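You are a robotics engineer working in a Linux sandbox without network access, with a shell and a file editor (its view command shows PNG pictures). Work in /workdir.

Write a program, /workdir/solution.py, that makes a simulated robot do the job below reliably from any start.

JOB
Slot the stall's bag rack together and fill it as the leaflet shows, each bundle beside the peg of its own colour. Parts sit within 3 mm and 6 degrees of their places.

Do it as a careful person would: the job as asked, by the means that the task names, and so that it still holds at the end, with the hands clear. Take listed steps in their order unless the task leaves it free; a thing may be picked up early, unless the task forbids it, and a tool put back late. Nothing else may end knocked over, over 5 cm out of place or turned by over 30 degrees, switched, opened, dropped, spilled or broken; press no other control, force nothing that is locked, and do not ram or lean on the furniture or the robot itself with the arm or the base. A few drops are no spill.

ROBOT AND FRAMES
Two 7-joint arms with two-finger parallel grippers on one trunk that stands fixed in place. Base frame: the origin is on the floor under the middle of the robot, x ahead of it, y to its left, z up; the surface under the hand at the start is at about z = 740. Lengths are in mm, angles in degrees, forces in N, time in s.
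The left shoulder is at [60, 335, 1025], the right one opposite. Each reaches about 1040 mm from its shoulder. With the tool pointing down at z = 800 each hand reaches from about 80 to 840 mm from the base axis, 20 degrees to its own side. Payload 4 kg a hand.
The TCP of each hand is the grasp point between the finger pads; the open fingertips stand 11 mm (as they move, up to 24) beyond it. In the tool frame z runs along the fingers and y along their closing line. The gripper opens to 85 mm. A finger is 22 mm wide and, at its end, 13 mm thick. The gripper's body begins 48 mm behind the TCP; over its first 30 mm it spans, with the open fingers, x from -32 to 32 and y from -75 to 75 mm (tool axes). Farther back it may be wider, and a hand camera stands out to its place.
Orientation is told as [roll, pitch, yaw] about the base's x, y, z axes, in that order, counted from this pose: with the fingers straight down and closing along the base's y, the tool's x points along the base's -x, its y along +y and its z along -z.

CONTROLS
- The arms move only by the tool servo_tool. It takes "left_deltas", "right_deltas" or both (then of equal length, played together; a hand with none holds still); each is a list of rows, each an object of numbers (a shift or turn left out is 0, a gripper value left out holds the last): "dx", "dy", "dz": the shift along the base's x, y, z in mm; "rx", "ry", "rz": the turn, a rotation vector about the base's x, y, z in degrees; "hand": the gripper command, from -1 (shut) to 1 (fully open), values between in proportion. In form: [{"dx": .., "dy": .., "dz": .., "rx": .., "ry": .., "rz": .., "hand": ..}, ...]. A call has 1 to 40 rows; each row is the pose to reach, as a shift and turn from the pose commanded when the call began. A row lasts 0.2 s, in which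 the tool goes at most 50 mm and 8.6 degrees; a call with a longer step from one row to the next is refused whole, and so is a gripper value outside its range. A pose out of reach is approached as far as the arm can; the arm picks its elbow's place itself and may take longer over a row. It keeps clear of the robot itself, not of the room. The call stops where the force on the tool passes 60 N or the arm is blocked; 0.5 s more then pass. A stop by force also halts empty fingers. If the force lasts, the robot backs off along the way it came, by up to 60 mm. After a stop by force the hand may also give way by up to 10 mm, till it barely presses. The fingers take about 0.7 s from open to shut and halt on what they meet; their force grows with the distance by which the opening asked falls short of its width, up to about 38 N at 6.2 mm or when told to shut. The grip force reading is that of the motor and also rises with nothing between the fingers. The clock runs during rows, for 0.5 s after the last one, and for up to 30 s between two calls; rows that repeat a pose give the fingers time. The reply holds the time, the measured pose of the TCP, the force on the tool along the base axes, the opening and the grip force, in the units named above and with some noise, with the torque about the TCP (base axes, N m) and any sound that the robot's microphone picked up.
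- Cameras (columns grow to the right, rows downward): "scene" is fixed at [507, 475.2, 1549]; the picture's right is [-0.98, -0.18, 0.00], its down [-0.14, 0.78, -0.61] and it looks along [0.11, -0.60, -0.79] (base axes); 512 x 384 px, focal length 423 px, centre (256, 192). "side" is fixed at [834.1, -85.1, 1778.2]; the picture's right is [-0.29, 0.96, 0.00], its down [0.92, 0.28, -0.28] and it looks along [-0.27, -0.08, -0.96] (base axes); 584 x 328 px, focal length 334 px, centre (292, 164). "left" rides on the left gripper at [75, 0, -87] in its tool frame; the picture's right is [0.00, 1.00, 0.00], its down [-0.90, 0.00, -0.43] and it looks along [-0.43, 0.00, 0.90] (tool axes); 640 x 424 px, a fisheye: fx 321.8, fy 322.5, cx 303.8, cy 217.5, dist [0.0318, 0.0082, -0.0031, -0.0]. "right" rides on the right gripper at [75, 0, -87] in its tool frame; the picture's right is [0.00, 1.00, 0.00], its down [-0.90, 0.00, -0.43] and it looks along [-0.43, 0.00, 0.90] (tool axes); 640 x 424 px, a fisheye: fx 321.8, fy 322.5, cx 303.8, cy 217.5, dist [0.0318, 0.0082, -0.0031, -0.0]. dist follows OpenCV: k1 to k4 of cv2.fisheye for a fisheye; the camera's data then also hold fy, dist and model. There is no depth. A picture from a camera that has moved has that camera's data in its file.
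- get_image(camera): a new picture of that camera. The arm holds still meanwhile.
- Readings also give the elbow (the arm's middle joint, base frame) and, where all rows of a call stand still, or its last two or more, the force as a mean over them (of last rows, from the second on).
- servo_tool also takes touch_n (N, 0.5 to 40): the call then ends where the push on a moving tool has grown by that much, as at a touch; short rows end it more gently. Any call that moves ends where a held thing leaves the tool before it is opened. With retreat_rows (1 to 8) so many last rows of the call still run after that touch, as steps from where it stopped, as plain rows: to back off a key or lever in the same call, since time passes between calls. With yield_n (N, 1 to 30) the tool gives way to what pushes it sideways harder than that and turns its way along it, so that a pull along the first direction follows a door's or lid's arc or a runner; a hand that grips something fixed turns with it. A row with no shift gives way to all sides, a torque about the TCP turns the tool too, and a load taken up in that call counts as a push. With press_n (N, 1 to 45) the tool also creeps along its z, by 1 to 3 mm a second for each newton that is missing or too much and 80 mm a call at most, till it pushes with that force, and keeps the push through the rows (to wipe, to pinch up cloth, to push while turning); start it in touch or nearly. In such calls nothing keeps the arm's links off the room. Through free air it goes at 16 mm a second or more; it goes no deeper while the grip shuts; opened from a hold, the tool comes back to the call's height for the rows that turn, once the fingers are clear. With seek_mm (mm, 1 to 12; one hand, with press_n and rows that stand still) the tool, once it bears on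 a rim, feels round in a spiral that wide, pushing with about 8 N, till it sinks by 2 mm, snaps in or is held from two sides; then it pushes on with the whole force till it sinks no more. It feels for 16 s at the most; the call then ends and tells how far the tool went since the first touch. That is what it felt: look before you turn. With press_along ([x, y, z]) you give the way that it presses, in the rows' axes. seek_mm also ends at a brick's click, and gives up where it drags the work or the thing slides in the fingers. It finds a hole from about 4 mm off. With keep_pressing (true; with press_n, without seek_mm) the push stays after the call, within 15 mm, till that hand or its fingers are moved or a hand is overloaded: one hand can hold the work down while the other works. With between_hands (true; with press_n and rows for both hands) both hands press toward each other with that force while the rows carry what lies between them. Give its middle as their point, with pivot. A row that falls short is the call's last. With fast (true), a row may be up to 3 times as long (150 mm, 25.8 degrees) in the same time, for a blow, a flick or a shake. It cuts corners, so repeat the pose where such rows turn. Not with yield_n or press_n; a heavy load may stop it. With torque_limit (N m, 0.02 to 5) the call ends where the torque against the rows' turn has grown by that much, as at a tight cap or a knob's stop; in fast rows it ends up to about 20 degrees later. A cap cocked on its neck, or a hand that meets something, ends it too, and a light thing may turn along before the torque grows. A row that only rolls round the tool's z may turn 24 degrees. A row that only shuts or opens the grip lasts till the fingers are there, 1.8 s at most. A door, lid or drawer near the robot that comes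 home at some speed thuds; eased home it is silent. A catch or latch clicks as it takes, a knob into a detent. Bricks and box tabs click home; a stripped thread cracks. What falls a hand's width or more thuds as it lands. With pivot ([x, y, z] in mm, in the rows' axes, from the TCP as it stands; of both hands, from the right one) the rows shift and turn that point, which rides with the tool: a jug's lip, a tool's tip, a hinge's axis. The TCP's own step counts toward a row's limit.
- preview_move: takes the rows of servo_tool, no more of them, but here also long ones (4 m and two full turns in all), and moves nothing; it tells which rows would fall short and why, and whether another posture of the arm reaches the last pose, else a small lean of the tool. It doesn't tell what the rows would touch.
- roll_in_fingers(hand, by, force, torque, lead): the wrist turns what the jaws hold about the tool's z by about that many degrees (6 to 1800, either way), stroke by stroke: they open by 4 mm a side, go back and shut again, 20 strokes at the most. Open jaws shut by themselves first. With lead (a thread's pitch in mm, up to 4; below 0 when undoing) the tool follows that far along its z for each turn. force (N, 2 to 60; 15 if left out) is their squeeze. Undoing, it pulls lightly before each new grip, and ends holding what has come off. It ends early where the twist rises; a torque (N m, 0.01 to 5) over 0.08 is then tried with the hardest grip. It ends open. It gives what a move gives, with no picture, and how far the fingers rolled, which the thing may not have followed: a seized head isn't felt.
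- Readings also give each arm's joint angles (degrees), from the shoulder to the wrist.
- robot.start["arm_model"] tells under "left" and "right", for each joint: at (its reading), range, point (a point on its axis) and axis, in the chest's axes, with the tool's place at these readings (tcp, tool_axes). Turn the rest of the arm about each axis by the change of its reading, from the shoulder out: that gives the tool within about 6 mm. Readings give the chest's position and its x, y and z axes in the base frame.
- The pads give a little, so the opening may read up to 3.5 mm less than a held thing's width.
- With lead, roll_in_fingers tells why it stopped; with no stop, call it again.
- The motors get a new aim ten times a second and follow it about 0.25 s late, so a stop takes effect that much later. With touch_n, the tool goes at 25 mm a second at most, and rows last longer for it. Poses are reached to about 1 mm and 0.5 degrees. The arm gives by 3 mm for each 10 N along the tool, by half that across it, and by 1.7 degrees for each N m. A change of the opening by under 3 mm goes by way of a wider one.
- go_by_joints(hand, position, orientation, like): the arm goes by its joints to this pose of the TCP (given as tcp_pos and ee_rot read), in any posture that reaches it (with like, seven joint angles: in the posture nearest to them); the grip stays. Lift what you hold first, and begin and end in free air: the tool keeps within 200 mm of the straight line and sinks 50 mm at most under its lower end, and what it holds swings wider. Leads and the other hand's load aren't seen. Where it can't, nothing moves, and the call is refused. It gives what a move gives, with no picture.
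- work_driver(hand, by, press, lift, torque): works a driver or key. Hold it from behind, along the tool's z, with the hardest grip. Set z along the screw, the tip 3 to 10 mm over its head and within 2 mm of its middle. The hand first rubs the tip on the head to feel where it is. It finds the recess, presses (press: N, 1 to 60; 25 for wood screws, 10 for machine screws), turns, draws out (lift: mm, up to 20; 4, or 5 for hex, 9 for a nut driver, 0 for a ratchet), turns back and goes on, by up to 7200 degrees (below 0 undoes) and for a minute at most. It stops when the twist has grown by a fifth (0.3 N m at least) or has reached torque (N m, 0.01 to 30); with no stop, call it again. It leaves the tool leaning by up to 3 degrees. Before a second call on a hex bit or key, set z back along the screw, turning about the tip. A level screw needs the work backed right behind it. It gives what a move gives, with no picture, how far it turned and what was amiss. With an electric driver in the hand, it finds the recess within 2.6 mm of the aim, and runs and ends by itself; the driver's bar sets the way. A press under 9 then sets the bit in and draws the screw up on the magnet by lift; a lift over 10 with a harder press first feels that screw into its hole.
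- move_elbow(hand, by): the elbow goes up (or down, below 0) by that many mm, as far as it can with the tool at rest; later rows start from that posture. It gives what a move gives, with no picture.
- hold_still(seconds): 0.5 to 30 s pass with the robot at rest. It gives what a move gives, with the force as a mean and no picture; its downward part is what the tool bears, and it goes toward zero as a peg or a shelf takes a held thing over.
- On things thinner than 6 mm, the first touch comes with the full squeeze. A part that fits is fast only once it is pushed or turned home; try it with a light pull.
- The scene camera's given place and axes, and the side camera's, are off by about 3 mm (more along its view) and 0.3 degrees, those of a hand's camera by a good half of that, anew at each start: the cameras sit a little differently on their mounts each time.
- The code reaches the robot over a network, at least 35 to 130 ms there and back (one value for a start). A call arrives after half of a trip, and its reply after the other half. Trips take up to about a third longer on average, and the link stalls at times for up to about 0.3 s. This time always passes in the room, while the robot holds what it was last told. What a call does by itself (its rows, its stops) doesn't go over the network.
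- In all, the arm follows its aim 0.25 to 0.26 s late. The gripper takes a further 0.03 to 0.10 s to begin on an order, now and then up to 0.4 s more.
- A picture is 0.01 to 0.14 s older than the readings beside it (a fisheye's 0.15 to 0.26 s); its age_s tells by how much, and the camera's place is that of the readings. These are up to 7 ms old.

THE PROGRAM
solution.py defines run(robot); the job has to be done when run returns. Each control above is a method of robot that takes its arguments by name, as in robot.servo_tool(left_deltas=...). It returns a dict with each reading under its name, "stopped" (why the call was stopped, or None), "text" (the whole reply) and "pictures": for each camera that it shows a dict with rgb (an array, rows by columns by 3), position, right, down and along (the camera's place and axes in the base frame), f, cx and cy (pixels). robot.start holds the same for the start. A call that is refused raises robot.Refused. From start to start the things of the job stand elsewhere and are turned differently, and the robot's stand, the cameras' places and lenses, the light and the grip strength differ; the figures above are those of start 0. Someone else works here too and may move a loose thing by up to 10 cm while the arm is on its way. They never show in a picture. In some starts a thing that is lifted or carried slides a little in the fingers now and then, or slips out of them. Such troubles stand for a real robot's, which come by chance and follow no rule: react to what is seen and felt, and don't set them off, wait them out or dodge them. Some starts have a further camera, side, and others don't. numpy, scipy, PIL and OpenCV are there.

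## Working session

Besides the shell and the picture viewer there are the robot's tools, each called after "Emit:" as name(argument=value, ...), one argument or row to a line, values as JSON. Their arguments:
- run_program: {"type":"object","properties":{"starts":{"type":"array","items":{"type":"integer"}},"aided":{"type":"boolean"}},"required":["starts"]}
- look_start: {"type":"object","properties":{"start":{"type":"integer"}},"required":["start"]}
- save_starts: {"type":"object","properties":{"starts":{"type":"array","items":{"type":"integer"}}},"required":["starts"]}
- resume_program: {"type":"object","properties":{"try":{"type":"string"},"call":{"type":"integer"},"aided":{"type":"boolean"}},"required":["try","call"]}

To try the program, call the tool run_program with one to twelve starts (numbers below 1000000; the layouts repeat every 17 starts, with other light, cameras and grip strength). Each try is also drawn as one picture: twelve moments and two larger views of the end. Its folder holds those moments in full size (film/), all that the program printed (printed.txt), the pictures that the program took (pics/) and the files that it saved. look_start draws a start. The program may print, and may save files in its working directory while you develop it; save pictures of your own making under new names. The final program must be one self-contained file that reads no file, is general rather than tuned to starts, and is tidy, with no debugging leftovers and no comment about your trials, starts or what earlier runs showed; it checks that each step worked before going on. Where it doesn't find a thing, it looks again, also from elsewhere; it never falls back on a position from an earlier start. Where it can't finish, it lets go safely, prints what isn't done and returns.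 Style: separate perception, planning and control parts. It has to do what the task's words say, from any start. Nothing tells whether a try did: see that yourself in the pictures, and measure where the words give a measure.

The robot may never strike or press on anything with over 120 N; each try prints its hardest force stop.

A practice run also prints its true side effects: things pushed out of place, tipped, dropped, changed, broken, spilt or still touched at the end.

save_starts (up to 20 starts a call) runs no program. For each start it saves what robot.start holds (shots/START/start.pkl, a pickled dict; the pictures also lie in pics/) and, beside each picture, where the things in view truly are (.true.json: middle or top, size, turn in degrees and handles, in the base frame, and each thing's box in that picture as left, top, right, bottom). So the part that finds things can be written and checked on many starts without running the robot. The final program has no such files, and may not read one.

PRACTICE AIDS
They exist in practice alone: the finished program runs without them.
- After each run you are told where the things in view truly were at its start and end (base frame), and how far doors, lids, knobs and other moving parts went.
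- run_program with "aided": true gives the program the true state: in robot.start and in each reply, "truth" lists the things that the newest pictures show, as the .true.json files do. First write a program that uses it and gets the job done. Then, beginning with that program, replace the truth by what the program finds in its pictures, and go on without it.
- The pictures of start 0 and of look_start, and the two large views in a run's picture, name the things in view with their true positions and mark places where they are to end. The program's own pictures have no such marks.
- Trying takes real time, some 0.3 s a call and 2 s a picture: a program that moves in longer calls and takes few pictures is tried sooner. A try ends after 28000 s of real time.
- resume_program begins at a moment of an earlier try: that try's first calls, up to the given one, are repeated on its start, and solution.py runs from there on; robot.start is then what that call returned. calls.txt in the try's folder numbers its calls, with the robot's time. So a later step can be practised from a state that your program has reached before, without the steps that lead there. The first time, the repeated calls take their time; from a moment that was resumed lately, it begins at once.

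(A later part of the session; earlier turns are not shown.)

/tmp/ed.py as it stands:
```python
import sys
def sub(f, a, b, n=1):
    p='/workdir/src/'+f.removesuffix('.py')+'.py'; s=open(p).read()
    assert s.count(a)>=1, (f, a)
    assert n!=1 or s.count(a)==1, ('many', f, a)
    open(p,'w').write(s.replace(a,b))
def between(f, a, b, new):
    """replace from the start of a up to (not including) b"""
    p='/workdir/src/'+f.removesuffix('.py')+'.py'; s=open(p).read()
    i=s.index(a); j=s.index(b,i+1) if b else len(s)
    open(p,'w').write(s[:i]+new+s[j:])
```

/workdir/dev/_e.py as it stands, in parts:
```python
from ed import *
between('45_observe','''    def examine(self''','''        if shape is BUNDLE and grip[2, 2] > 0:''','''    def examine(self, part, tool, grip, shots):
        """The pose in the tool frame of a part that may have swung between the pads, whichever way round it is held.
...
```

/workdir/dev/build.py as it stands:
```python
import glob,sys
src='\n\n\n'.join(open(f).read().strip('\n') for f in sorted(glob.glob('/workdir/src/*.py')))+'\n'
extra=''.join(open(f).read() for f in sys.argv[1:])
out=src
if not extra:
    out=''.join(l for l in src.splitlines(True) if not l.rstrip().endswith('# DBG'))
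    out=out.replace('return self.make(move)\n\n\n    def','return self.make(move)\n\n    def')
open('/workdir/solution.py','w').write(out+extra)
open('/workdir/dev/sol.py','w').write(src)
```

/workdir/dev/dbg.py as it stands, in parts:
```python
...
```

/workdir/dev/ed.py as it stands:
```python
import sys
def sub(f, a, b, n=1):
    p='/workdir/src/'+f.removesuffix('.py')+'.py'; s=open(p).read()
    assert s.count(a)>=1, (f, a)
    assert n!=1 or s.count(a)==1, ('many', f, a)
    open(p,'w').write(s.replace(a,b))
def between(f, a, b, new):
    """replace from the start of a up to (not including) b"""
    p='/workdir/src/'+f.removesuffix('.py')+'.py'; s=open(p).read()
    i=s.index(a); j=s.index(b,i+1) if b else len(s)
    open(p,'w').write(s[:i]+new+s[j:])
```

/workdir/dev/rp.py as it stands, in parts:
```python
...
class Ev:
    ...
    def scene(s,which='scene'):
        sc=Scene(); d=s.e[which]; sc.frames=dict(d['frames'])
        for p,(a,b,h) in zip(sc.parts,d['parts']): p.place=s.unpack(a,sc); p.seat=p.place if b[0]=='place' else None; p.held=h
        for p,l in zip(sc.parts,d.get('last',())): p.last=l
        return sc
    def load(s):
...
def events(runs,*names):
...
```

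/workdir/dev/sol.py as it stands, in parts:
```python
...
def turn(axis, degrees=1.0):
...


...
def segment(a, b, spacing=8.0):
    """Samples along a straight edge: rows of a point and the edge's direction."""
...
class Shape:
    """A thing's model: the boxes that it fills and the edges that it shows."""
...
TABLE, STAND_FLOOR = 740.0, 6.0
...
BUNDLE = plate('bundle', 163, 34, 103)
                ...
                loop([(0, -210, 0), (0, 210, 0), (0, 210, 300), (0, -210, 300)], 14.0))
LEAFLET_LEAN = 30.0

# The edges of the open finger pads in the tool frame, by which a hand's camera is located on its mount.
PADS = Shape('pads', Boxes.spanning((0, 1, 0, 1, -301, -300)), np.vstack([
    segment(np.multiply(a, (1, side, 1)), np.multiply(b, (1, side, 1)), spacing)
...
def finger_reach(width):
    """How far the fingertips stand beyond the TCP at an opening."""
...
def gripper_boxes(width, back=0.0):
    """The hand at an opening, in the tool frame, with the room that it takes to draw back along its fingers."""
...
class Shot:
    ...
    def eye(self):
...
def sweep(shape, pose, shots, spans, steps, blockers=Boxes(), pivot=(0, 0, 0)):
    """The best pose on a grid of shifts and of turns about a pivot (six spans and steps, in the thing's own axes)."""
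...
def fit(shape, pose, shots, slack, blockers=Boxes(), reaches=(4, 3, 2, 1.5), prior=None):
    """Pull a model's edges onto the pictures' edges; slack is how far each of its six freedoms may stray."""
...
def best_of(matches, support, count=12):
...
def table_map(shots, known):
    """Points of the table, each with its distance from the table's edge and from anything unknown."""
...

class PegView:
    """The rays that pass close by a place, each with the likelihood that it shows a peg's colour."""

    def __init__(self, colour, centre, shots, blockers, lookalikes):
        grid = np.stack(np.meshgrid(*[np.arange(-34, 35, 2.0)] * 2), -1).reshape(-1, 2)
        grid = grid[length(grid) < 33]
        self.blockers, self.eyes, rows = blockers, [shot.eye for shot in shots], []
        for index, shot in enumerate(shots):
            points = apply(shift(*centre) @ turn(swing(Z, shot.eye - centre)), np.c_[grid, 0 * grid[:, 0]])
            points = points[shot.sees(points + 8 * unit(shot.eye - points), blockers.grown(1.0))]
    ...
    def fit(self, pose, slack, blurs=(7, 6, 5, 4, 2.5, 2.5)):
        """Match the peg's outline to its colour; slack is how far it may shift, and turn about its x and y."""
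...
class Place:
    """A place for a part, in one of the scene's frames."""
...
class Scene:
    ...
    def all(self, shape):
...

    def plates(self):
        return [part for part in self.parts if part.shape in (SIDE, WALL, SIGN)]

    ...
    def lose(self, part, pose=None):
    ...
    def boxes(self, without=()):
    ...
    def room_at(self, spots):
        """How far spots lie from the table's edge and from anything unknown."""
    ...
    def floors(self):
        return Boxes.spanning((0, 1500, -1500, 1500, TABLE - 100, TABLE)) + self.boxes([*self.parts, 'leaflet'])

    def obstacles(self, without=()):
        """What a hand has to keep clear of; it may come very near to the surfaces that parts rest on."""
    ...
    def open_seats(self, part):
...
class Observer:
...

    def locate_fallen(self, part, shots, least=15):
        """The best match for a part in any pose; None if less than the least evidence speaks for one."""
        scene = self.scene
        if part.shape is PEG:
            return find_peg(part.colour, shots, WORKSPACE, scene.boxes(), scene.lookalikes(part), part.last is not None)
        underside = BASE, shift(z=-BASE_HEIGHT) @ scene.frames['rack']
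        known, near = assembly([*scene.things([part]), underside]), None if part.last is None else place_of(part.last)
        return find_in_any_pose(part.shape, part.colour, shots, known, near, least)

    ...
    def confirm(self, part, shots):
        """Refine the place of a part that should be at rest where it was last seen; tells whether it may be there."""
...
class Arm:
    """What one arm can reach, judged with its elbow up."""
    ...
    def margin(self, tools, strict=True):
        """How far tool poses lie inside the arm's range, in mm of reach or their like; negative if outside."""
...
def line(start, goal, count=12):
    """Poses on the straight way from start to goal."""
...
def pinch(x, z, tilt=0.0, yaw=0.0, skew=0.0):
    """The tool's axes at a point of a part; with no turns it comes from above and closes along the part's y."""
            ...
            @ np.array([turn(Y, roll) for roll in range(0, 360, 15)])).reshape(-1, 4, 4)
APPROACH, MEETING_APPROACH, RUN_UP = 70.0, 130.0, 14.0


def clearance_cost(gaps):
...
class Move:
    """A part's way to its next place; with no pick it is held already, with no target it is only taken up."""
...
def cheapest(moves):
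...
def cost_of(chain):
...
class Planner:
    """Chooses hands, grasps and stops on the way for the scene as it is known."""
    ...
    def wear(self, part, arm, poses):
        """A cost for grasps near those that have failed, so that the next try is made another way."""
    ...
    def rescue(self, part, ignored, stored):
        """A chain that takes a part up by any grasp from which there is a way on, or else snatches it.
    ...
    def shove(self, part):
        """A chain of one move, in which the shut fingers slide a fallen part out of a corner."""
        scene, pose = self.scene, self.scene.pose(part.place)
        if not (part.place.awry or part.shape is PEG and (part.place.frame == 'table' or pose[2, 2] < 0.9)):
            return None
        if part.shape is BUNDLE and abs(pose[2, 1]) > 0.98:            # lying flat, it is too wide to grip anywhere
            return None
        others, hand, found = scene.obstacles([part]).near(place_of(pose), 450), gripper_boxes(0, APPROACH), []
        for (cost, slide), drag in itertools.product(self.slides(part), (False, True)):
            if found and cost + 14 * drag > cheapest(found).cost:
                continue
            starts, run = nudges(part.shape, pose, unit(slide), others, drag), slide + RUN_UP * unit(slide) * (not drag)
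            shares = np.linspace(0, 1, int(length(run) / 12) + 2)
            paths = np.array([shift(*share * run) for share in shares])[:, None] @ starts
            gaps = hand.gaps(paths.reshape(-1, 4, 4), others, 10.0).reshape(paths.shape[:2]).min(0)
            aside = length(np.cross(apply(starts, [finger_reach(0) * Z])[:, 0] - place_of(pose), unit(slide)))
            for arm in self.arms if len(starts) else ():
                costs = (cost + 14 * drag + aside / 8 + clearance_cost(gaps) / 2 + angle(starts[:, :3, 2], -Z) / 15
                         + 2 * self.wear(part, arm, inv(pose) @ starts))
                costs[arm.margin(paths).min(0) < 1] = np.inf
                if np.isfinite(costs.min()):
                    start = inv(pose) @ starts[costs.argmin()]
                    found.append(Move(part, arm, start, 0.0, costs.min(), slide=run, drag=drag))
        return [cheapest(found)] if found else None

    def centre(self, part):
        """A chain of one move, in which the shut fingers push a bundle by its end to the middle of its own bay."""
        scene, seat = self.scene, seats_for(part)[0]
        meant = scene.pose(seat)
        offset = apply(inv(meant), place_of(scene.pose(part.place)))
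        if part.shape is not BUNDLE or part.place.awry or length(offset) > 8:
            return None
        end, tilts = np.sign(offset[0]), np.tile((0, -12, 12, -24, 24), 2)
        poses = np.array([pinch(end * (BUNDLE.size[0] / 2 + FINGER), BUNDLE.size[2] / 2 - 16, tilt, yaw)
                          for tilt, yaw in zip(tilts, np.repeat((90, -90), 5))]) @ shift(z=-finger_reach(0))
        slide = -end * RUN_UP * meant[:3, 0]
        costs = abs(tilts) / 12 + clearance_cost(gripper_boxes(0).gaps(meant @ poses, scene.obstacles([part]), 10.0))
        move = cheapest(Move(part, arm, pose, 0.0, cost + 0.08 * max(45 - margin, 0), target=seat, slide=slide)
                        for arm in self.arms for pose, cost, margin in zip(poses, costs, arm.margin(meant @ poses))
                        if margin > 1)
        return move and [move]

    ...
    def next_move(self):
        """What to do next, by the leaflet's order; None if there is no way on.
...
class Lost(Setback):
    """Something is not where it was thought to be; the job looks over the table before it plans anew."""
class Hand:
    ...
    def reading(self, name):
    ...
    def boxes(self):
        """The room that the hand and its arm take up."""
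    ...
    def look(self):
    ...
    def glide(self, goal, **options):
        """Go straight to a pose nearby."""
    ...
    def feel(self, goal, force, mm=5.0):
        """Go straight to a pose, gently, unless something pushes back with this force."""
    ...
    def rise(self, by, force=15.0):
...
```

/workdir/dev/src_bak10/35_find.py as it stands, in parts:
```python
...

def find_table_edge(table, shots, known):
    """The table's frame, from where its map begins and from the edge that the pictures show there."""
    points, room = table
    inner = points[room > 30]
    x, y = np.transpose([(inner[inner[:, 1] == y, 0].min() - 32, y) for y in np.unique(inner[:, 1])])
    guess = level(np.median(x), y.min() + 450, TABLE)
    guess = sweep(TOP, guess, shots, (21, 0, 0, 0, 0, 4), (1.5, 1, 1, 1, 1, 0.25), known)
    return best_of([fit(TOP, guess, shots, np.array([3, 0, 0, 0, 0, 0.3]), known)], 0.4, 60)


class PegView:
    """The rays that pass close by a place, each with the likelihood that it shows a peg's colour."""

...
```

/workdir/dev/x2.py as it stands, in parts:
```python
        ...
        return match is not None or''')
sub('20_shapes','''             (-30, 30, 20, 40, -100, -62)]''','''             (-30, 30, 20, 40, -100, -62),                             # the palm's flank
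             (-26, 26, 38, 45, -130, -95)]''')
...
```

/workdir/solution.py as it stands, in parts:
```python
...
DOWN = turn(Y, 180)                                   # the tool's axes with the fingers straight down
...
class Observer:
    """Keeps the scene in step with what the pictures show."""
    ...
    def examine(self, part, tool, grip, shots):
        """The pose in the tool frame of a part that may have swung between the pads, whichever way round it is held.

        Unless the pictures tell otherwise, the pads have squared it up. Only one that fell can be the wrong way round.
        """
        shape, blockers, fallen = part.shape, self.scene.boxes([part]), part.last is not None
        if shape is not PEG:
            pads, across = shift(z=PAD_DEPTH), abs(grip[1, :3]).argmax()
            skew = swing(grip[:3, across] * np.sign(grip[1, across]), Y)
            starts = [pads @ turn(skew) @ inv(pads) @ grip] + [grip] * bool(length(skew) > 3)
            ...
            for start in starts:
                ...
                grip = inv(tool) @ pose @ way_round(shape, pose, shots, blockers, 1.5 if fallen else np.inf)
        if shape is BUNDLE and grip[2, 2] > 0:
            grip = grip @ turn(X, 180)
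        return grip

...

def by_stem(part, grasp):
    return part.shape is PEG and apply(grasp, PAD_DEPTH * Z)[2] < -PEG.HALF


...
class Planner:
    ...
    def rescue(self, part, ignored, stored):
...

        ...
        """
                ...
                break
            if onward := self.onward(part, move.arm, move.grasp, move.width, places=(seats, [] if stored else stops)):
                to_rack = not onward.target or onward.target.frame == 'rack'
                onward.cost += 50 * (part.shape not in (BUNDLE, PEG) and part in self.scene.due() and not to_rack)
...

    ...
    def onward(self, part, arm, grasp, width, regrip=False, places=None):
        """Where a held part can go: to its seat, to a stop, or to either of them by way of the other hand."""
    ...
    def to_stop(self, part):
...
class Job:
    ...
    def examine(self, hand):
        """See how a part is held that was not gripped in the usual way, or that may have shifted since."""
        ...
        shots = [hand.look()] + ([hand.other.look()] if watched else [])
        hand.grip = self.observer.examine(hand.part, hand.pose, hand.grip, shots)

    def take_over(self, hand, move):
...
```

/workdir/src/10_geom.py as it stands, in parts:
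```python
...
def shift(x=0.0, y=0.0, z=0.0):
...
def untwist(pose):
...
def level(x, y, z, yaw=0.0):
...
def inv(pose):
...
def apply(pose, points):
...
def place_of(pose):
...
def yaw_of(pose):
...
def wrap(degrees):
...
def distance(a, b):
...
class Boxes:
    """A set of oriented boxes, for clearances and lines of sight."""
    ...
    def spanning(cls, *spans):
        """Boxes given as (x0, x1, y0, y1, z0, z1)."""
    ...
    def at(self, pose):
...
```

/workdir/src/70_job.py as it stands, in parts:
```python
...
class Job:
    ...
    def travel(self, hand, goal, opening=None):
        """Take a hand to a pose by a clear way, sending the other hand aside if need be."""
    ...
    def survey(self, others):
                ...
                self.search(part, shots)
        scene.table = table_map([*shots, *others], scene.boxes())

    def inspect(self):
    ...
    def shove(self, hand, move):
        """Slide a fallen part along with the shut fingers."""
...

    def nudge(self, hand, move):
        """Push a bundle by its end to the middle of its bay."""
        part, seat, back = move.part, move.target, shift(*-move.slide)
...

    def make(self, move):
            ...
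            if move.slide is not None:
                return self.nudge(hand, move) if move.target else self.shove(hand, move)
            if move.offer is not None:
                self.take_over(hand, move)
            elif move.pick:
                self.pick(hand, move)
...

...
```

```bash
cd /workdir; cp -r src dev/src_bak13; python3 - <<'E'
import sys; sys.path.insert(0,'dev')
from ed import *
sub('20_shapes',"""LEAFLET_LEAN = 30.0
""","""LEAFLET_LEAN = 30.0
# The table's top; its frame lies on its near edge, with x pointing inward.
TOP = Shape('top', Boxes.spanning((0, 1500, -1500, 1500, -100, 0)), segment((0, -450, 0), (0, 450, 0), 10.0))
""")
sub('35_find',"""class PegView:
""",'''def find_table_edge(table, shots, known):
    """The frame of the table's top, from where its map begins and from the edge that the pictures show there."""
    points, room = table
    inner = points[room > 30]
    x, y = np.transpose([(inner[inner[:, 1] == y, 0].min() - 32, y) for y in np.unique(inner[:, 1])])
    guess = level(np.median(x), y.min() + 450, TABLE)
    guess = sweep(TOP, guess, shots, (21, 0, 0, 0, 0, 4), (1.5, 1, 1, 1, 1, 0.25), known)
    return best_of([fit(TOP, guess, shots, np.array([3, 0, 0, 0, 0, 0.3]), known)], 0.4, 60)


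class PegView:
''')
sub('40_scene',"""    def plates(self):
""",'''    def lies_flat(self, part):
        """Whether a part is a bundle on its broad face on the table, where it is too wide for the fingers."""
        pose = self.pose(part.place) if part.place else np.eye(4)
        return part.shape is BUNDLE and abs(pose[2, 1]) > 0.98 and pose[2, 3] < TABLE + 22

    def plates(self):
''')
sub('40_scene',"""        return Boxes.spanning((0, 1500, -1500, 1500, TABLE - 100, TABLE)) + self.boxes([*self.parts, 'leaflet'])
""","""        return TOP.boxes.at(self.frames.get('top', shift(z=TABLE))) + self.boxes([*self.parts, 'leaflet'])
""")
sub('45_observe',"""    def locate_fallen(self""",'''    def map_table(self, shots):
        """Map the bare table; its near edge is measured only if a bundle has to be brought there."""
        scene = self.scene
        points, room = table_map(shots, scene.boxes())
        if any(map(scene.lies_flat, scene.parts)) and (edge := find_table_edge((points, room), shots, scene.boxes())):
            scene.frames['top'] = edge.pose
        if 'top' in scene.frames:
            room = np.minimum(room, apply(inv(scene.frames['top']), points)[:, 0])
        scene.table = points, room

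    def locate_fallen(self''')
sub('70_job',"""        scene.table = table_map([*shots, *others], scene.boxes())
""","""        observer.map_table([*shots, *others])
""")
sub('55_plan',"""        if part.shape is BUNDLE and abs(pose[2, 1]) > 0.98:            # lying flat, it is too wide to grip anywhere
            return None
""","""        if scene.lies_flat(part):
            return self.haul(part) if 'top' in scene.frames else None
""")
sub('55_plan',"""    def centre(self, part):
""",'''    def haul(self, part):
        """A chain of one move, in which the open fingers drag a flat bundle till a corner of it overhangs the table."""
        scene, place = self.scene, part.place
        pose, top, others = scene.pose(place), scene.frames['top'], scene.obstacles([part])
        lying, half = level(*place_of(pose), yaw_of(pose)), BUNDLE.size[1] / 2
        presses = [inv(pose) @ lying @ pinch(0, half, tilt, yaw) @ shift(z=-finger_reach(85))
                   for yaw in (90, -90) for tilt in (0, -15, 15)]
        found = []
        for y, yaw in itertools.product(range(-450, 451, 30), (30, -30, 150, -150)):
            aim = top @ level(OVERHANG_FOOTING, y, half, yaw)
            path = line(lying, aim, 24) @ inv(lying) @ pose
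            effort = distance(lying, aim) / 25 + abs(wrap(yaw_of(aim) - yaw_of(lying))) / 8
            gaps, inward = BUNDLE.boxes.gaps(path, others, 1.0), apply(inv(top), place_of(path))[:, 0]
            room = scene.room_at(place_of(path) + np.outer(np.maximum(100 - inward, 0), top[:3, 0]))
            if gaps.min() < min(gaps[0], 0) - 3 or gaps[-1] < 1 or room.min() < min(room[0] - 5, 70):
                continue
            found.append(cheapest(
                Move(part, arm, press, 85.0, effort + self.wear(part, arm, press[None]) + np.sum(clearance_cost(
                    gripper_boxes(85, APPROACH).gaps(path @ press, others, 10.0).min() - 2)),
                     target=Place('table', path[-1], awry=True), drag=True)
                for arm in self.arms for press in presses if arm.margin(path @ press).min() > 5))
        moves = sorted(filter(None, found), key=lambda move: move.cost)[:8]
        for move in moves:
            part.place = move.target
            move.cost += cost_of(self.rescue(part, (), False))
        part.place = place
        return cheapest(moves) and [cheapest(moves)]

    def centre(self, part):
''')
sub('55_plan',"""APPROACH, MEETING_APPROACH, RUN_UP = 70.0, 130.0, 14.0
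""","""APPROACH, MEETING_APPROACH, RUN_UP = 70.0, 130.0, 14.0
OVERHANG_FOOTING = 17.0               # how far inside the table's edge the middle of an overhanging bundle stays
""")
sub('70_job',"""    def nudge(self, hand, move):
""",'''    def haul(self, hand, move):
        """Press the open fingers on a flat bundle and drag it to a place."""
        scene, part = self.scene, move.part
        self.travel(hand, scene.pose(part.place) @ move.grasp @ shift(z=-APPROACH), 85.0)
        there = self.observer.confirm(part, [hand.look()])
        scene.lose(part)
        start, goal = part.last @ move.grasp, scene.pose(move.target) @ move.grasp
        if there and hand.glide(shift(z=30) @ start) and not hand.feel(shift(z=-8) @ start, 4.0):
            hand.glide(shift(z=-4) @ hand.pose)
            pressed = hand.pose
            print('   pressing', place_of(pressed - start).round(1), hand.reading('wrist_force'))  # DBG
            if distance(pressed, start) < 8:
                hand.feel(level(*place_of(goal)[:2], pressed[2, 3], yaw_of(goal @ inv(start)))
                          @ shift(*-place_of(pressed)) @ pressed, 14.0)
                part.last = hand.pose @ inv(pressed) @ part.last
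                print('   hauled', untwist(inv(goal) @ hand.pose).round(1), hand.reading('wrist_force'))  # DBG
        hand.rise(APPROACH)
        raise Lost(f'the {part} had to be slid along')

    def nudge(self, hand, move):
''')
sub('70_job',"""                return self.nudge(hand, move) if move.target else self.shove(hand, move)
""","""                return self.nudge(hand, move) if move.target else self.shove(hand, move)
            if move.drag:
                return self.haul(hand, move)
""")
E
sed -i "s/sc=Scene(); d=s.e\[which\]/sc=Scene(); d=s.e[which]/" dev/rp.py
rm -rf /tmp/slots; python3 dev/build.py dev/wrap.py; cat > /tmp/b3.py <<'E'
import sys; sys.path.insert(0,'/workdir/dev')
from rp import *
import time
sol.print=lambda *a,**k:None
for run in sys.argv[1:]:
    es=list(events(run,'find_missing'))
    for e in {e.i:e for e in es}.values():
        if e is not es[0] and e is not es[1] and e is not es[-1]: continue
        sc,ob,args=e.load(); shots=args[0]; sc=e.scene('after'); t0=time.process_time()
        tb=table_map(shots,sc.boxes()); m=find_table_edge(tb,shots,sc.boxes())
        print(run,e.i,m and (place_of(m.pose).round(1),round(yaw_of(m.pose),2),round(m.support,2),m.count),'stand',place_of(sc.frames['stand']).round(),round(time.process_time()-t0,1))
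E
cd dev; export OMP_NUM_THREADS=1; (python3 /tmp/b3.py 025_start165 026_start171 026_start173 026_start176 > /tmp/o1 2>&1 &  python3 /tmp/b3.py 026_start179 026_start181 026_start183 026_start185 > /tmp/o2 2>&1; wait); cat /tmp/o1 /tmp/o2; sed -n 1,60p ../src/10_geom.py | grep -n -A4 "def twist\|def yaw_of\|def distance"
```

```text
025_start165 23 (array([248.6, -90. , 740. ]), -0.06, 0.92, 314) stand [450. 176. 740.] 1.3
025_start165 582 (array([248.4, -90. , 740. ]), -0.04, 0.91, 398) stand [450. 175. 739.] 1.4
025_start165 941 (array([248.2, -90. , 740. ]), -0.0, 0.88, 340) stand [450. 175. 738.] 1.1
026_start171 23 (array([398.7,  55. , 740. ]), -0.09, 0.99, 251) stand [601. 322. 740.] 1.1
026_start171 322 (array([399.3,  55. , 740. ]), -0.19, 1.0, 380) stand [601. 322. 740.] 1.2
026_start173 23 (array([349.,  65., 740.]), -0.02, 0.99, 291) stand [550. 325. 740.] 1.1
026_start173 123 (array([349.,  65., 740.]), -0.04, 0.98, 255) stand [550. 325. 739.] 1.1
026_start176 23 (array([449.9, -80. , 740. ]), -0.01, 0.98, 293) stand [651. 174. 740.] 1.2
026_start176 60 (array([449.7, -85. , 740. ]), -0.03, 0.99, 332) stand [651. 174. 740.] 1.2
026_start179 23 (array([399.4, -35. , 740. ]), -0.05, 1.0, 301) stand [601. 225. 740.] 1.6
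026_start181 23 (array([298.5, -85. , 740. ]), -0.01, 0.99, 216) stand [500. 175. 740.] 1.4
026_start181 569 (array([298., -85., 740.]), 0.06, 0.99, 266) stand [500. 175. 740.] 1.2
026_start183 23 (array([298.7, -35. , 740. ]), -0.08, 1.0, 240) stand [501. 224. 740.] 1.1
026_start185 24 (array([449.3,  20. , 740. ]), 0.03, 1.0, 275) stand [652. 275. 740.] 1.2
026_start185 521 (array([450.1,  10. , 740. ]), 0.05, 0.99, 357) stand [651. 276. 739.] 1.2
21:def twist(six):
22-    return shift(*six[:3]) @ turn(six[3:])
23-
24-
25-def untwist(pose):
--
46:def yaw_of(pose):
47-    return float(np.degrees(np.arctan2(pose[1, 0], pose[0, 0])))
48-
49-
50-def length(vectors):
```

```bash
cd /workdir/dev; cat > /tmp/b4.py <<'E'
import sys; sys.path.insert(0,'/workdir/dev')
from rp import *
import time
sol.print=lambda *a,**k:None
rng=np.random.default_rng(1)
for run in sys.argv[1:]:
    e=next(events(run,'find_missing')); sc,ob,args=e.load(); shots=args[0]; sc=e.scene('after'); st=e.log[0][2]
    arms=[Arm(s,st['arm_model'][s],np.array(st['chest position'])) for s in('left','right')]
    tb=table_map(shots,sc.boxes()); sc.frames['top']=find_table_edge(tb,shots,sc.boxes()).pose
    sc.table=tb[0],np.minimum(tb[1],apply(inv(sc.frames['top']),tb[0])[:,0])
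    starts={p:sc.pose(p.place) for p in sc.all(BUNDLE)}
    for b in [sc.all(BUNDLE)[k] for k in (1,2)]:
        for p in sc.parts: p.place=p.seat=None
        for p in sc.parts:
            if p is not b: p.place=p.seat=sc.open_seats(p)[0]
        x,y,_=place_of(starts[b]); b.place=Place('table',level(x+30,y-20,TABLE+17,yaw_of(starts[b])+rng.normal()*20)@turn(X,90),awry=True)
        pl=Planner(sc,arms); t0=time.process_time(); m=pl.next_move()
        print(run,'edge',round(sc.frames['top'][0,3]),place_of(b.place.local).round(),round(yaw_of(b.place.local)),m and (m.arm.side,round(m.cost),m.drag,place_of(m.target.local).round(),round(yaw_of(m.target.local))),round(time.process_time()-t0),end=' ')
        if m:
            b.place=m.target; ch=pl.rescue(b,(),False)
            print([(c.arm.side,round(c.cost),apply(c.grasp,14*Z).round(),c.grasp[:3,2].round(1),c.target and c.target.frame,c.offer is not None) for c in ch],end='')
        print(flush=True)
E
export OMP_NUM_THREADS=1; (timeout 200 python3 /tmp/b4.py 025_start165 026_start171 026_start173 > /tmp/o1 2>&1 &  timeout 200 python3 /tmp/b4.py 026_start181 026_start183 026_start185 > /tmp/o2 2>&1; wait); cat /tmp/o1 /tmp/o2
```

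```text
025_start165 edge 249 [ 696. -387.  757.] 20 ('right', 67, True, array([ 265., -480.,  757.]), -30) 8 [('right', 19, array([-34.,  -0.,  32.]), array([-0.4, -0.3, -0.8]), None, False), ('right', 0, array([-34.,  -0.,  32.]), array([-0.4, -0.3, -0.8]), 'table', False)]
025_start165 edge 249 [ 363. -472.  757.] 100 ('right', 63, True, array([ 265., -480.,  757.]), -30) 5 [('right', 19, array([-34.,  -0.,  32.]), array([-0.4, -0.3, -0.8]), None, False), ('right', 0, array([-34.,  -0.,  32.]), array([-0.4, -0.3, -0.8]), 'table', False)]
026_start171 edge 399 [ 836. -279.  757.] 53 ('right', 57, True, array([ 415., -275.,  757.]), 30) 6 [('right', 13, array([-66.,   0.,  33.]), array([ 0.8,  0. , -0.6]), None, False), ('right', 0, array([-66.,   0.,  33.]), array([ 0.8,  0. , -0.6]), 'table', False)]
026_start171 edge 399 [ 502. -276.  757.] 64 ('right', 45, True, array([ 415., -275.,  757.]), 30) 8 [('right', 13, array([-66.,   0.,  33.]), array([ 0.8,  0. , -0.6]), None, False), ('right', 0, array([-66.,   0.,  33.]), array([ 0.8,  0. , -0.6]), 'table', False)]
026_start173 edge 349 [ 814. -251.  757.] 107 ('right', 70, True, array([ 366., -235.,  757.]), 30) 8 [('right', 18, array([-73.,   0.,  -1.]), array([ 0.6,  0. , -0.8]), None, False), ('right', 0, array([-73.,   0.,  -1.]), array([ 0.6,  0. , -0.8]), 'table', False)]
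026_start173 edge 349 [ 453. -276.  757.] 99 ('right', 55, True, array([ 366., -235.,  757.]), 30) 8 [('right', 18, array([-73.,   0.,  -1.]), array([ 0.6,  0. , -0.8]), None, False), ('right', 0, array([-73.,   0.,  -1.]), array([ 0.6,  0. , -0.8]), 'table', False)]
026_start181 edge 299 [ 695. -452.  757.] 107 None 3 
026_start181 edge 299 [ 375. -443.  757.] 110 ('right', 90, True, array([ 315., -445.,  757.]), 150) 11 [('right', 13, array([ 68.,   0., -32.]), array([0.4, 0. , 0.9]), None, False), ('left', 45, array([-0.,  0., 36.]), array([ 0.,  0., -1.]), 'rack', True)]
026_start183 edge 299 [ 781. -314.  757.] -179 None 2 
026_start183 edge 299 [ 418. -402.  757.] 59 ('right', 54, True, array([ 316., -425.,  757.]), -30) 9 [('right', 13, array([-68.,   0.,  32.]), array([-0.4,  0. , -0.9]), None, False), ('right', 2, array([-68.,   0.,  32.]), array([-0.4,  0. , -0.9]), 'table', False)]
026_start185 edge 450 [ 859. -335.  757.] 95 ('right', 102, True, array([ 467., -340.,  757.]), 150) 15 [('right', 9, array([ 34.,   0., -32.]), array([-0.,  0.,  1.]), None, False), ('left', 46, array([ 1.,  0., 36.]), array([-0.2,  0. , -1. ]), 'rack', True)]
026_start185 edge 450 [ 539. -342.  757.] 87 ('right', 48, True, array([ 467., -340.,  757.]), 30) 30 [('right', 14, array([-66.,   0.,  33.]), array([ 0.8,  0. , -0.6]), None, False), ('right', 0, array([-66.,   0.,  33.]), array([ 0.8,  0. , -0.6]), 'table', False)]
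```

```bash
cd /workdir; python3 - <<'E'
import sys; sys.path.insert(0,'dev')
from ed import *
sub('55_plan',"""            if onward := self.onward(part, move.arm, move.grasp, move.width, places=(seats, [] if stored else stops)):
""","""            grasp = held_as(part, move.grasp)
            if onward := self.onward(part, move.arm, grasp, move.width, places=(seats, [] if stored else stops)):
""")
sub('55_plan',"""def by_stem(part, grasp):
""",'''def held_as(part, grasp):
    """A grasp on a part; a bundle is alike above and below, so its top is taken to be toward the hand."""
    return turn(X, 180) @ grasp if part.shape is BUNDLE and grasp[2, 2] > 0 else grasp


def by_stem(part, grasp):
''')
sub('45_observe',"""        if shape is BUNDLE and grip[2, 2] > 0:
            grip = grip @ turn(X, 180)
""","")
sub('70_job',"""        hand.grip = self.observer.examine(hand.part, hand.pose, hand.grip, shots)
""","""        hand.grip = inv(held_as(hand.part, inv(self.observer.examine(hand.part, hand.pose, hand.grip, shots))))
""")
E
cat > dev/flat.py <<'E'

_next = Planner.next_move
FLAT = []
def debug_hook(self):
    if FLAT: return
    sc, pl = self.scene, self.planner
    pts, room = sc.table
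    shots = [e for e in self._shots]
    sc.frames['top'] = find_table_edge(sc.table, shots, sc.boxes()).pose
    found = []
    for b in sc.all(BUNDLE):
        keep = b.place; p = sc.pose(keep)
        for s in (1, -1):
            flat = p @ shift(0, s * 75, -34.5) @ turn(X, -s * 90)
            if BUNDLE.boxes.gaps(flat[None], sc.boxes([b]), 20.)[0] < 2 or sc.room_at(place_of(flat)) < 45: continue
            for yaw in (0, 180):
                tool = p @ turn(Z, yaw) @ shift(0, -s * 36 * (1 if yaw == 0 else -1), 51.5 - 12 + 24) @ DOWN
                if self.right.arm.margin(tool) > 15 and gripper_boxes(0).gaps(tool[None], sc.obstacles([b]), 10.)[0] > 3:
                    found.append((place_of(flat)[0], b, s, tool, flat)); break
    best = None
    for x, b, s, tool, flat in sorted(found, key=lambda f: f[0])[:3]:
        keep = b.place; b.place = Place('table', flat, awry=True)
        ok = pl.haul(b); b.place = keep
        print('cand', b, s, place_of(flat).round(), bool(ok))
        if ok: best = (b, s, tool); break
    del sc.frames['top']
    if not best: raise RuntimeError('no candidate')
    b, s, tool = best; FLAT.append(b); p = sc.pose(b.place)
    self.travel(self.right, shift(z=50) @ tool, 0.0); self.right.glide(tool)
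    self.right.feel(shift(*s * 62 * p[:3, 1]) @ tool, 10.0); self.right.rise(80.0)
    raise Lost('knocked over for the test')
Job.debug_hook = debug_hook
_map = Observer.map_table
def map_table(self, shots):
    Job._shots = shots; return _map(self, shots)
Observer.map_table = map_table
def next_move(self):
    b = FLAT[0]
    if not b.place: raise RuntimeError('not found')
    if not b.place.awry: raise RuntimeError('STANDING')
    chain = self.to_stop(b) or self.shove(b)
    if not chain: raise RuntimeError('no way')
    return chain[0]
Planner.next_move = next_move
CAP[0] = 330
E
cat dev/build.py | head -30; rm -rf /tmp/slots; python3 dev/build.py dev/wrap.py dev/flat.py; tail -5 solution.py
```

```text
import glob,sys
src='\n\n\n'.join(open(f).read().strip('\n') for f in sorted(glob.glob('/workdir/src/*.py')))+'\n'
extra=''.join(open(f).read() for f in sys.argv[1:])
out=src
if not extra:
    out=''.join(l for l in src.splitlines(True) if not l.rstrip().endswith('# DBG'))
    out=out.replace('return self.make(move)\n\n\n    def','return self.make(move)\n\n    def')
open('/workdir/solution.py','w').write(out+extra)
open('/workdir/dev/sol.py','w').write(src)
    chain = self.to_stop(b) or self.shove(b)
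    if not chain: raise RuntimeError('no way')
    return chain[0]
Planner.next_move = next_move
CAP[0] = 330
```

Emit:
run_program(
  starts=[165,171,173,181,183,185],
  aided=true,
)

```text
start 165: the program ran to its end; ended at 88 s after 25 calls; force stops 0; side effects: none; picture: runs/027_start165/film.png
truly, at the start (base frame, mm): rack base middle [427.0, -83.0, 751.0], turned -88.0 degrees; cross wall middle [310.0, 175.0, 778.0], turned -90.0 degrees; cross wall middle [350.0, 175.0, 778.0], turned -90.0 degrees; cross wall middle [390.0, 175.0, 778.0], turned -90.0 degrees; cross wall middle [430.0, 175.0, 778.0], turned -90.0 degrees; cross wall middle [470.0, 175.0, 778.0], turned -90.0 degrees; slotted side middle [510.0, 175.0, 780.0], turned -90.0 degrees; slotted side middle [550.0, 175.0, 780.0], turned -90.0 degrees; stall sign middle [592.0, 175.0, 781.0], turned -90.0 degrees; sign post middle [521.0, -270.0, 816.0], turned -90.0 degrees; sign post middle [573.0, -270.0, 816.0], turned -90.0 degrees; orange bag bundle middle [481.0, -439.0, 791.0], turned -73.0 degrees; orange marker peg middle [365.0, -270.0, 763.0], turned -90.0 degrees; purple bag bundle middle [333.0, -451.0, 791.0], turned 83.0 degrees; purple marker peg middle [459.0, -232.0, 749.0], turned 4.0 degrees; green bag bundle middle [665.0, -367.0, 791.0], turned 13.0 degrees
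truly, at the end (base frame, mm): rack base middle [427.0, -83.0, 751.0], turned -88.0 degrees; cross wall middle [310.0, 175.0, 778.0], turned -90.0 degrees; cross wall middle [350.0, 175.0, 778.0], turned -90.0 degrees; cross wall middle [390.0, 175.0, 778.0], turned -90.0 degrees; cross wall middle [430.0, 175.0, 778.0], turned -90.0 degrees; cross wall middle [470.0, 175.0, 778.0], turned -90.0 degrees; slotted side middle [510.0, 175.0, 780.0], turned -90.0 degrees; slotted side middle [550.0, 175.0, 780.0], turned -90.0 degrees; stall sign middle [592.0, 175.0, 781.0], turned -90.0 degrees; sign post middle [521.0, -270.0, 816.0], turned -90.0 degrees; sign post middle [573.0, -270.0, 816.0], turned -90.0 degrees; orange bag bundle middle [481.0, -439.0, 791.0], turned -73.0 degrees; orange marker peg middle [365.0, -270.0, 763.0], turned -90.0 degrees; purple bag bundle middle [333.0, -451.0, 791.0], turned 83.0 degrees; purple marker peg middle [459.0, -232.0, 749.0], turned 4.0 degrees; green bag bundle middle [665.0, -367.0, 791.0], turned 13.0 degrees
cand green bundle -1 [ 683. -440.  757.] False
Not done; not in the rack: side, side, wall, wall, wall, wall, wall, red peg, green peg, purple peg, orange peg, post, post, sign, red bundle, green bundle, purple bundle, orange bundle.
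CRASH Traceback (most recent call last):
  File "solution.py", line 3078, in run
    _run(rec)
    ~~~~^^^^^
  File "solution.py", line 3010, in run
    job.work()
    ~~~~~~~~^^
  File "solution.py", line 2984, in work
    self.debug_hook()  # DBG
    ~~~~~~~~~~~~~~~^^
  File "solution.py", line 3110, in debug_hook
    if not best: raise RuntimeError('no candidate')
                 ^^^^^^^^^^^^^^^^^^^^^^^^^^^^^^^^^^
RuntimeError: no candidate

real 158 cpu 44 calls 26

start 171: the program ran to its end; ended at 86 s after 25 calls; force stops 0; side effects: none; picture: runs/027_start171/film.png
truly, at the start (base frame, mm): rack base middle [610.0, 58.0, 751.0], turned -90.0 degrees; cross wall middle [460.0, 325.0, 778.0], turned -90.0 degrees; cross wall middle [500.0, 325.0, 778.0], turned -90.0 degrees; cross wall middle [540.0, 325.0, 778.0], turned -90.0 degrees; cross wall middle [580.0, 325.0, 778.0], turned -90.0 degrees; cross wall middle [620.0, 314.0, 778.0], turned -90.0 degrees; slotted side middle [660.0, 325.0, 780.0], turned -90.0 degrees; slotted side middle [700.0, 325.0, 780.0], turned -90.0 degrees; stall sign middle [742.0, 325.0, 781.0], turned -90.0 degrees; sign post middle [671.0, -120.0, 816.0], turned -90.0 degrees; sign post middle [723.0, -120.0, 816.0], turned -90.0 degrees; orange bag bundle middle [629.0, -330.0, 791.0], turned -96.0 degrees; orange marker peg middle [500.0, -161.0, 749.0], turned -144.0 degrees; purple bag bundle middle [473.0, -255.0, 791.0], turned -90.0 degrees; purple marker peg middle [641.0, -197.0, 757.0], turned 123.0 degrees; green bag bundle middle [805.0, -259.0, 791.0], turned -133.0 degrees
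truly, at the end (base frame, mm): rack base middle [610.0, 58.0, 751.0], turned -90.0 degrees; cross wall middle [460.0, 325.0, 778.0], turned -90.0 degrees; cross wall middle [500.0, 325.0, 778.0], turned -90.0 degrees; cross wall middle [540.0, 325.0, 778.0], turned -90.0 degrees; cross wall middle [580.0, 325.0, 778.0], turned -90.0 degrees; cross wall middle [620.0, 314.0, 778.0], turned -90.0 degrees; slotted side middle [660.0, 325.0, 780.0], turned -90.0 degrees; slotted side middle [700.0, 325.0, 780.0], turned -90.0 degrees; stall sign middle [742.0, 325.0, 781.0], turned -90.0 degrees; sign post middle [671.0, -120.0, 816.0], turned -90.0 degrees; sign post middle [723.0, -120.0, 816.0], turned -90.0 degrees; orange bag bundle middle [629.0, -330.0, 791.0], turned -96.0 degrees; orange marker peg middle [500.0, -161.0, 749.0], turned -144.0 degrees; purple bag bundle middle [473.0, -255.0, 791.0], turned -90.0 degrees; purple marker peg middle [641.0, -197.0, 757.0], turned 123.0 degrees; green bag bundle middle [805.0, -259.0, 791.0], turned -133.0 degrees
Not done; not in the rack: side, side, wall, wall, wall, wall, wall, red peg, green peg, purple peg, orange peg, post, post, sign, red bundle, green bundle, purple bundle, orange bundle.
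CRASH Traceback (most recent call last):
  File "solution.py", line 3078, in run
    _run(rec)
    ~~~~^^^^^
  File "solution.py", line 3010, in run
    job.work()
    ~~~~~~~~^^
  File "solution.py", line 2984, in work
    self.debug_hook()  # DBG
    ~~~~~~~~~~~~~~~^^
  File "solution.py", line 3110, in debug_hook
    if not best: raise RuntimeError('no candidate')
                 ^^^^^^^^^^^^^^^^^^^^^^^^^^^^^^^^^^
RuntimeError: no candidate

real 143 cpu 41 calls 26

start 173: the program ran to its end; ended at 89 s after 25 calls; force stops 0; side effects: none; picture: runs/027_start173/film.png
truly, at the start (base frame, mm): rack base middle [533.0, 59.0, 751.0], turned -94.0 degrees; cross wall middle [410.0, 325.0, 778.0], turned -90.0 degrees; cross wall middle [450.0, 325.0, 778.0], turned -90.0 degrees; cross wall middle [490.0, 325.0, 778.0], turned -90.0 degrees; cross wall middle [530.0, 325.0, 778.0], turned -90.0 degrees; cross wall middle [570.0, 325.0, 778.0], turned -90.0 degrees; slotted side middle [610.0, 325.0, 780.0], turned -90.0 degrees; slotted side middle [650.0, 325.0, 780.0], turned -90.0 degrees; stall sign middle [692.0, 325.0, 781.0], turned -90.0 degrees; sign post middle [621.0, -120.0, 816.0], turned -90.0 degrees; sign post middle [673.0, -120.0, 816.0], turned -90.0 degrees; orange bag bundle middle [610.0, -249.0, 791.0], turned 36.0 degrees; orange marker peg middle [465.0, -120.0, 763.0], turned -90.0 degrees; purple bag bundle middle [423.0, -255.0, 791.0], turned -90.0 degrees; purple marker peg middle [569.0, -120.0, 763.0], turned -90.0 degrees; green bag bundle middle [784.0, -231.0, 791.0], turned -91.0 degrees
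truly, at the end (base frame, mm): rack base middle [533.0, 59.0, 751.0], turned -94.0 degrees; cross wall middle [410.0, 325.0, 778.0], turned -90.0 degrees; cross wall middle [450.0, 325.0, 778.0], turned -90.0 degrees; cross wall middle [490.0, 325.0, 778.0], turned -90.0 degrees; cross wall middle [530.0, 325.0, 778.0], turned -90.0 degrees; cross wall middle [570.0, 325.0, 778.0], turned -90.0 degrees; slotted side middle [610.0, 325.0, 780.0], turned -90.0 degrees; slotted side middle [650.0, 325.0, 780.0], turned -90.0 degrees; stall sign middle [692.0, 325.0, 781.0], turned -90.0 degrees; sign post middle [621.0, -120.0, 816.0], turned -90.0 degrees; sign post middle [673.0, -120.0, 816.0], turned -90.0 degrees; orange bag bundle middle [610.0, -249.0, 791.0], turned 36.0 degrees; purple bag bundle middle [423.0, -255.0, 791.0], turned -90.0 degrees; purple marker peg middle [569.0, -120.0, 763.0], turned -90.0 degrees; green bag bundle middle [784.0, -231.0, 791.0], turned -91.0 degrees; green marker peg middle [379.0, -232.0, 757.0], turned -163.0 degrees
cand orange bundle -1 [ 655. -309.  757.] False
Not done; not in the rack: side, side, wall, wall, wall, wall, wall, red peg, green peg, purple peg, orange peg, post, post, sign, red bundle, green bundle, purple bundle, orange bundle.
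CRASH Traceback (most recent call last):
  File "solution.py", line 3078, in run
    _run(rec)
    ~~~~^^^^^
  File "solution.py", line 3010, in run
    job.work()
    ~~~~~~~~^^
  File "solution.py", line 2984, in work
    self.debug_hook()  # DBG
    ~~~~~~~~~~~~~~~^^
  File "solution.py", line 3110, in debug_hook
    if not best: raise RuntimeError('no candidate')
                 ^^^^^^^^^^^^^^^^^^^^^^^^^^^^^^^^^^
RuntimeError: no candidate

real 153 cpu 46 calls 26

start 181: the program ran to its end; ended at 87 s after 25 calls; force stops 0; side effects: none; picture: runs/027_start181/film.png
truly, at the start (base frame, mm): rack base middle [481.0, -88.0, 751.0], turned -90.0 degrees; cross wall middle [360.0, 175.0, 778.0], turned -90.0 degrees; cross wall middle [400.0, 175.0, 778.0], turned -90.0 degrees; cross wall middle [440.0, 175.0, 778.0], turned -90.0 degrees; cross wall middle [480.0, 175.0, 778.0], turned -90.0 degrees; cross wall middle [520.0, 175.0, 778.0], turned -90.0 degrees; slotted side middle [560.0, 175.0, 780.0], turned -90.0 degrees; slotted side middle [600.0, 175.0, 780.0], turned -90.0 degrees; stall sign middle [642.0, 175.0, 781.0], turned -90.0 degrees; sign post middle [571.0, -270.0, 816.0], turned -90.0 degrees; sign post middle [623.0, -270.0, 816.0], turned -90.0 degrees; orange bag bundle middle [585.0, -411.0, 791.0], turned -92.0 degrees; orange marker peg middle [415.0, -270.0, 763.0], turned -90.0 degrees; purple bag bundle middle [345.0, -422.0, 791.0], turned -86.0 degrees; purple marker peg middle [519.0, -270.0, 763.0], turned -90.0 degrees; green bag bundle middle [665.0, -432.0, 791.0], turned -80.0 degrees
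truly, at the end (base frame, mm): rack base middle [481.0, -88.0, 751.0], turned -90.0 degrees; cross wall middle [360.0, 175.0, 778.0], turned -90.0 degrees; cross wall middle [400.0, 175.0, 778.0], turned -90.0 degrees; cross wall middle [440.0, 175.0, 778.0], turned -90.0 degrees; cross wall middle [480.0, 175.0, 778.0], turned -90.0 degrees; cross wall middle [520.0, 175.0, 778.0], turned -90.0 degrees; slotted side middle [560.0, 175.0, 780.0], turned -90.0 degrees; slotted side middle [600.0, 175.0, 780.0], turned -90.0 degrees; stall sign middle [642.0, 175.0, 781.0], turned -90.0 degrees; sign post middle [571.0, -270.0, 816.0], turned -90.0 degrees; sign post middle [623.0, -270.0, 816.0], turned -90.0 degrees; orange bag bundle middle [585.0, -411.0, 791.0], turned -92.0 degrees; orange marker peg middle [415.0, -270.0, 763.0], turned -90.0 degrees; purple bag bundle middle [345.0, -422.0, 791.0], turned -86.0 degrees; purple marker peg middle [519.0, -270.0, 763.0], turned -90.0 degrees; green bag bundle middle [665.0, -432.0, 791.0], turned -80.0 degrees
Not done; not in the rack: side, side, wall, wall, wall, wall, wall, red peg, green peg, purple peg, orange peg, post, post, sign, red bundle, green bundle, purple bundle, orange bundle.
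CRASH Traceback (most recent call last):
  File "solution.py", line 3078, in run
    _run(rec)
    ~~~~^^^^^
  File "solution.py", line 3010, in run
    job.work()
    ~~~~~~~~^^
  File "solution.py", line 2984, in work
    self.debug_hook()  # DBG
    ~~~~~~~~~~~~~~~^^
  File "solution.py", line 3110, in debug_hook
    if not best: raise RuntimeError('no candidate')
                 ^^^^^^^^^^^^^^^^^^^^^^^^^^^^^^^^^^
RuntimeError: no candidate

real 150 cpu 42 calls 26

start 183: the program ran to its end; ended at 86 s after 25 calls; force stops 0; side effects: none; picture: runs/027_start183/film.png
truly, at the start (base frame, mm): rack base middle [543.0, -54.0, 751.0], turned 90.0 degrees; cross wall middle [360.0, 225.0, 778.0], turned -90.0 degrees; cross wall middle [400.0, 225.0, 778.0], turned -90.0 degrees; cross wall middle [440.0, 225.0, 778.0], turned -90.0 degrees; cross wall middle [480.0, 222.0, 778.0], turned -89.0 degrees; cross wall middle [520.0, 225.0, 778.0], turned -90.0 degrees; slotted side middle [560.0, 225.0, 780.0], turned -90.0 degrees; slotted side middle [600.0, 225.0, 780.0], turned -90.0 degrees; stall sign middle [642.0, 225.0, 781.0], turned -90.0 degrees; sign post middle [571.0, -220.0, 816.0], turned -90.0 degrees; sign post middle [623.0, -220.0, 816.0], turned -90.0 degrees; orange bag bundle middle [513.0, -357.0, 791.0], turned -91.0 degrees; orange marker peg middle [415.0, -220.0, 763.0], turned -90.0 degrees; purple bag bundle middle [388.0, -381.0, 791.0], turned -94.0 degrees; purple marker peg middle [519.0, -220.0, 763.0], turned -90.0 degrees; green bag bundle middle [750.0, -295.0, 791.0], turned 174.0 degrees
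truly, at the end (base frame, mm): rack base middle [543.0, -54.0, 751.0], turned 90.0 degrees; cross wall middle [360.0, 225.0, 778.0], turned -90.0 degrees; cross wall middle [400.0, 225.0, 778.0], turned -90.0 degrees; cross wall middle [440.0, 225.0, 778.0], turned -90.0 degrees; cross wall middle [480.0, 222.0, 778.0], turned -89.0 degrees; cross wall middle [520.0, 225.0, 778.0], turned -90.0 degrees; slotted side middle [560.0, 225.0, 780.0], turned -90.0 degrees; slotted side middle [600.0, 225.0, 780.0], turned -90.0 degrees; stall sign middle [642.0, 225.0, 781.0], turned -90.0 degrees; sign post middle [571.0, -220.0, 816.0], turned -90.0 degrees; sign post middle [623.0, -220.0, 816.0], turned -90.0 degrees; orange bag bundle middle [513.0, -357.0, 791.0], turned -91.0 degrees; orange marker peg middle [415.0, -220.0, 763.0], turned -90.0 degrees; purple bag bundle middle [388.0, -381.0, 791.0], turned -94.0 degrees; purple marker peg middle [519.0, -220.0, 763.0], turned -90.0 degrees; green bag bundle middle [750.0, -295.0, 791.0], turned 174.0 degrees
cand green bundle 1 [ 743. -369.  757.] False
Not done; not in the rack: side, side, wall, wall, wall, wall, wall, red peg, green peg, purple peg, orange peg, post, post, sign, red bundle, green bundle, purple bundle, orange bundle.
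CRASH Traceback (most recent call last):
  File "solution.py", line 3078, in run
    _run(rec)
    ~~~~^^^^^
  File "solution.py", line 3010, in run
    job.work()
    ~~~~~~~~^^
  File "solution.py", line 2984, in work
    self.debug_hook()  # DBG
    ~~~~~~~~~~~~~~~^^
  File "solution.py", line 3110, in debug_hook
    if not best: raise RuntimeError('no candidate')
                 ^^^^^^^^^^^^^^^^^^^^^^^^^^^^^^^^^^
RuntimeError: no candidate

real 158 cpu 44 calls 26

start 185: the program ran to its end; ended at 92 s after 26 calls; force stops 0; side effects: none; picture: runs/027_start185/film.png
truly, at the start (base frame, mm): rack base middle [638.0, 8.0, 751.0], turned -90.0 degrees; cross wall middle [510.0, 275.0, 778.0], turned -90.0 degrees; cross wall middle [550.0, 275.0, 778.0], turned -90.0 degrees; cross wall middle [588.0, 270.0, 778.0], turned -90.0 degrees; cross wall middle [630.0, 275.0, 778.0], turned -90.0 degrees; cross wall middle [670.0, 275.0, 778.0], turned -90.0 degrees; slotted side middle [710.0, 275.0, 780.0], turned -90.0 degrees; slotted side middle [750.0, 275.0, 780.0], turned -90.0 degrees; stall sign middle [792.0, 275.0, 781.0], turned -90.0 degrees; sign post middle [721.0, -170.0, 816.0], turned -90.0 degrees; sign post middle [773.0, -170.0, 816.0], turned -90.0 degrees; orange bag bundle middle [686.0, -316.0, 791.0], turned -107.0 degrees; orange marker peg middle [565.0, -170.0, 763.0], turned -90.0 degrees; purple bag bundle middle [508.0, -322.0, 791.0], turned 77.0 degrees; purple marker peg middle [669.0, -170.0, 763.0], turned -90.0 degrees; green bag bundle middle [829.0, -316.0, 791.0], turned 76.0 degrees
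truly, at the end (base frame, mm): rack base middle [638.0, 8.0, 751.0], turned -90.0 degrees; cross wall middle [510.0, 275.0, 778.0], turned -90.0 degrees; cross wall middle [550.0, 275.0, 778.0], turned -90.0 degrees; cross wall middle [588.0, 270.0, 778.0], turned -90.0 degrees; cross wall middle [630.0, 275.0, 778.0], turned -90.0 degrees; cross wall middle [670.0, 275.0, 778.0], turned -90.0 degrees; slotted side middle [710.0, 275.0, 780.0], turned -90.0 degrees; slotted side middle [750.0, 275.0, 780.0], turned -90.0 degrees; stall sign middle [792.0, 275.0, 781.0], turned -90.0 degrees; sign post middle [721.0, -170.0, 816.0], turned -90.0 degrees; sign post middle [773.0, -170.0, 816.0], turned -90.0 degrees; orange bag bundle middle [686.0, -316.0, 791.0], turned -107.0 degrees; orange marker peg middle [565.0, -170.0, 763.0], turned -90.0 degrees; purple bag bundle middle [508.0, -322.0, 791.0], turned 77.0 degrees; purple marker peg middle [669.0, -170.0, 763.0], turned -90.0 degrees; green bag bundle middle [829.0, -316.0, 791.0], turned 76.0 degrees
Not done; not in the rack: side, side, wall, wall, wall, wall, wall, red peg, green peg, purple peg, orange peg, post, post, sign, red bundle, green bundle, purple bundle, orange bundle.
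CRASH Traceback (most recent call last):
  File "solution.py", line 3078, in run
    _run(rec)
    ~~~~^^^^^
  File "solution.py", line 3010, in run
    job.work()
    ~~~~~~~~^^
  File "solution.py", line 2984, in work
    self.debug_hook()  # DBG
    ~~~~~~~~~~~~~~~^^
  File "solution.py", line 3110, in debug_hook
    if not best: raise RuntimeError('no candidate')
                 ^^^^^^^^^^^^^^^^^^^^^^^^^^^^^^^^^^
RuntimeError: no candidate

real 146 cpu 43 calls 27
```

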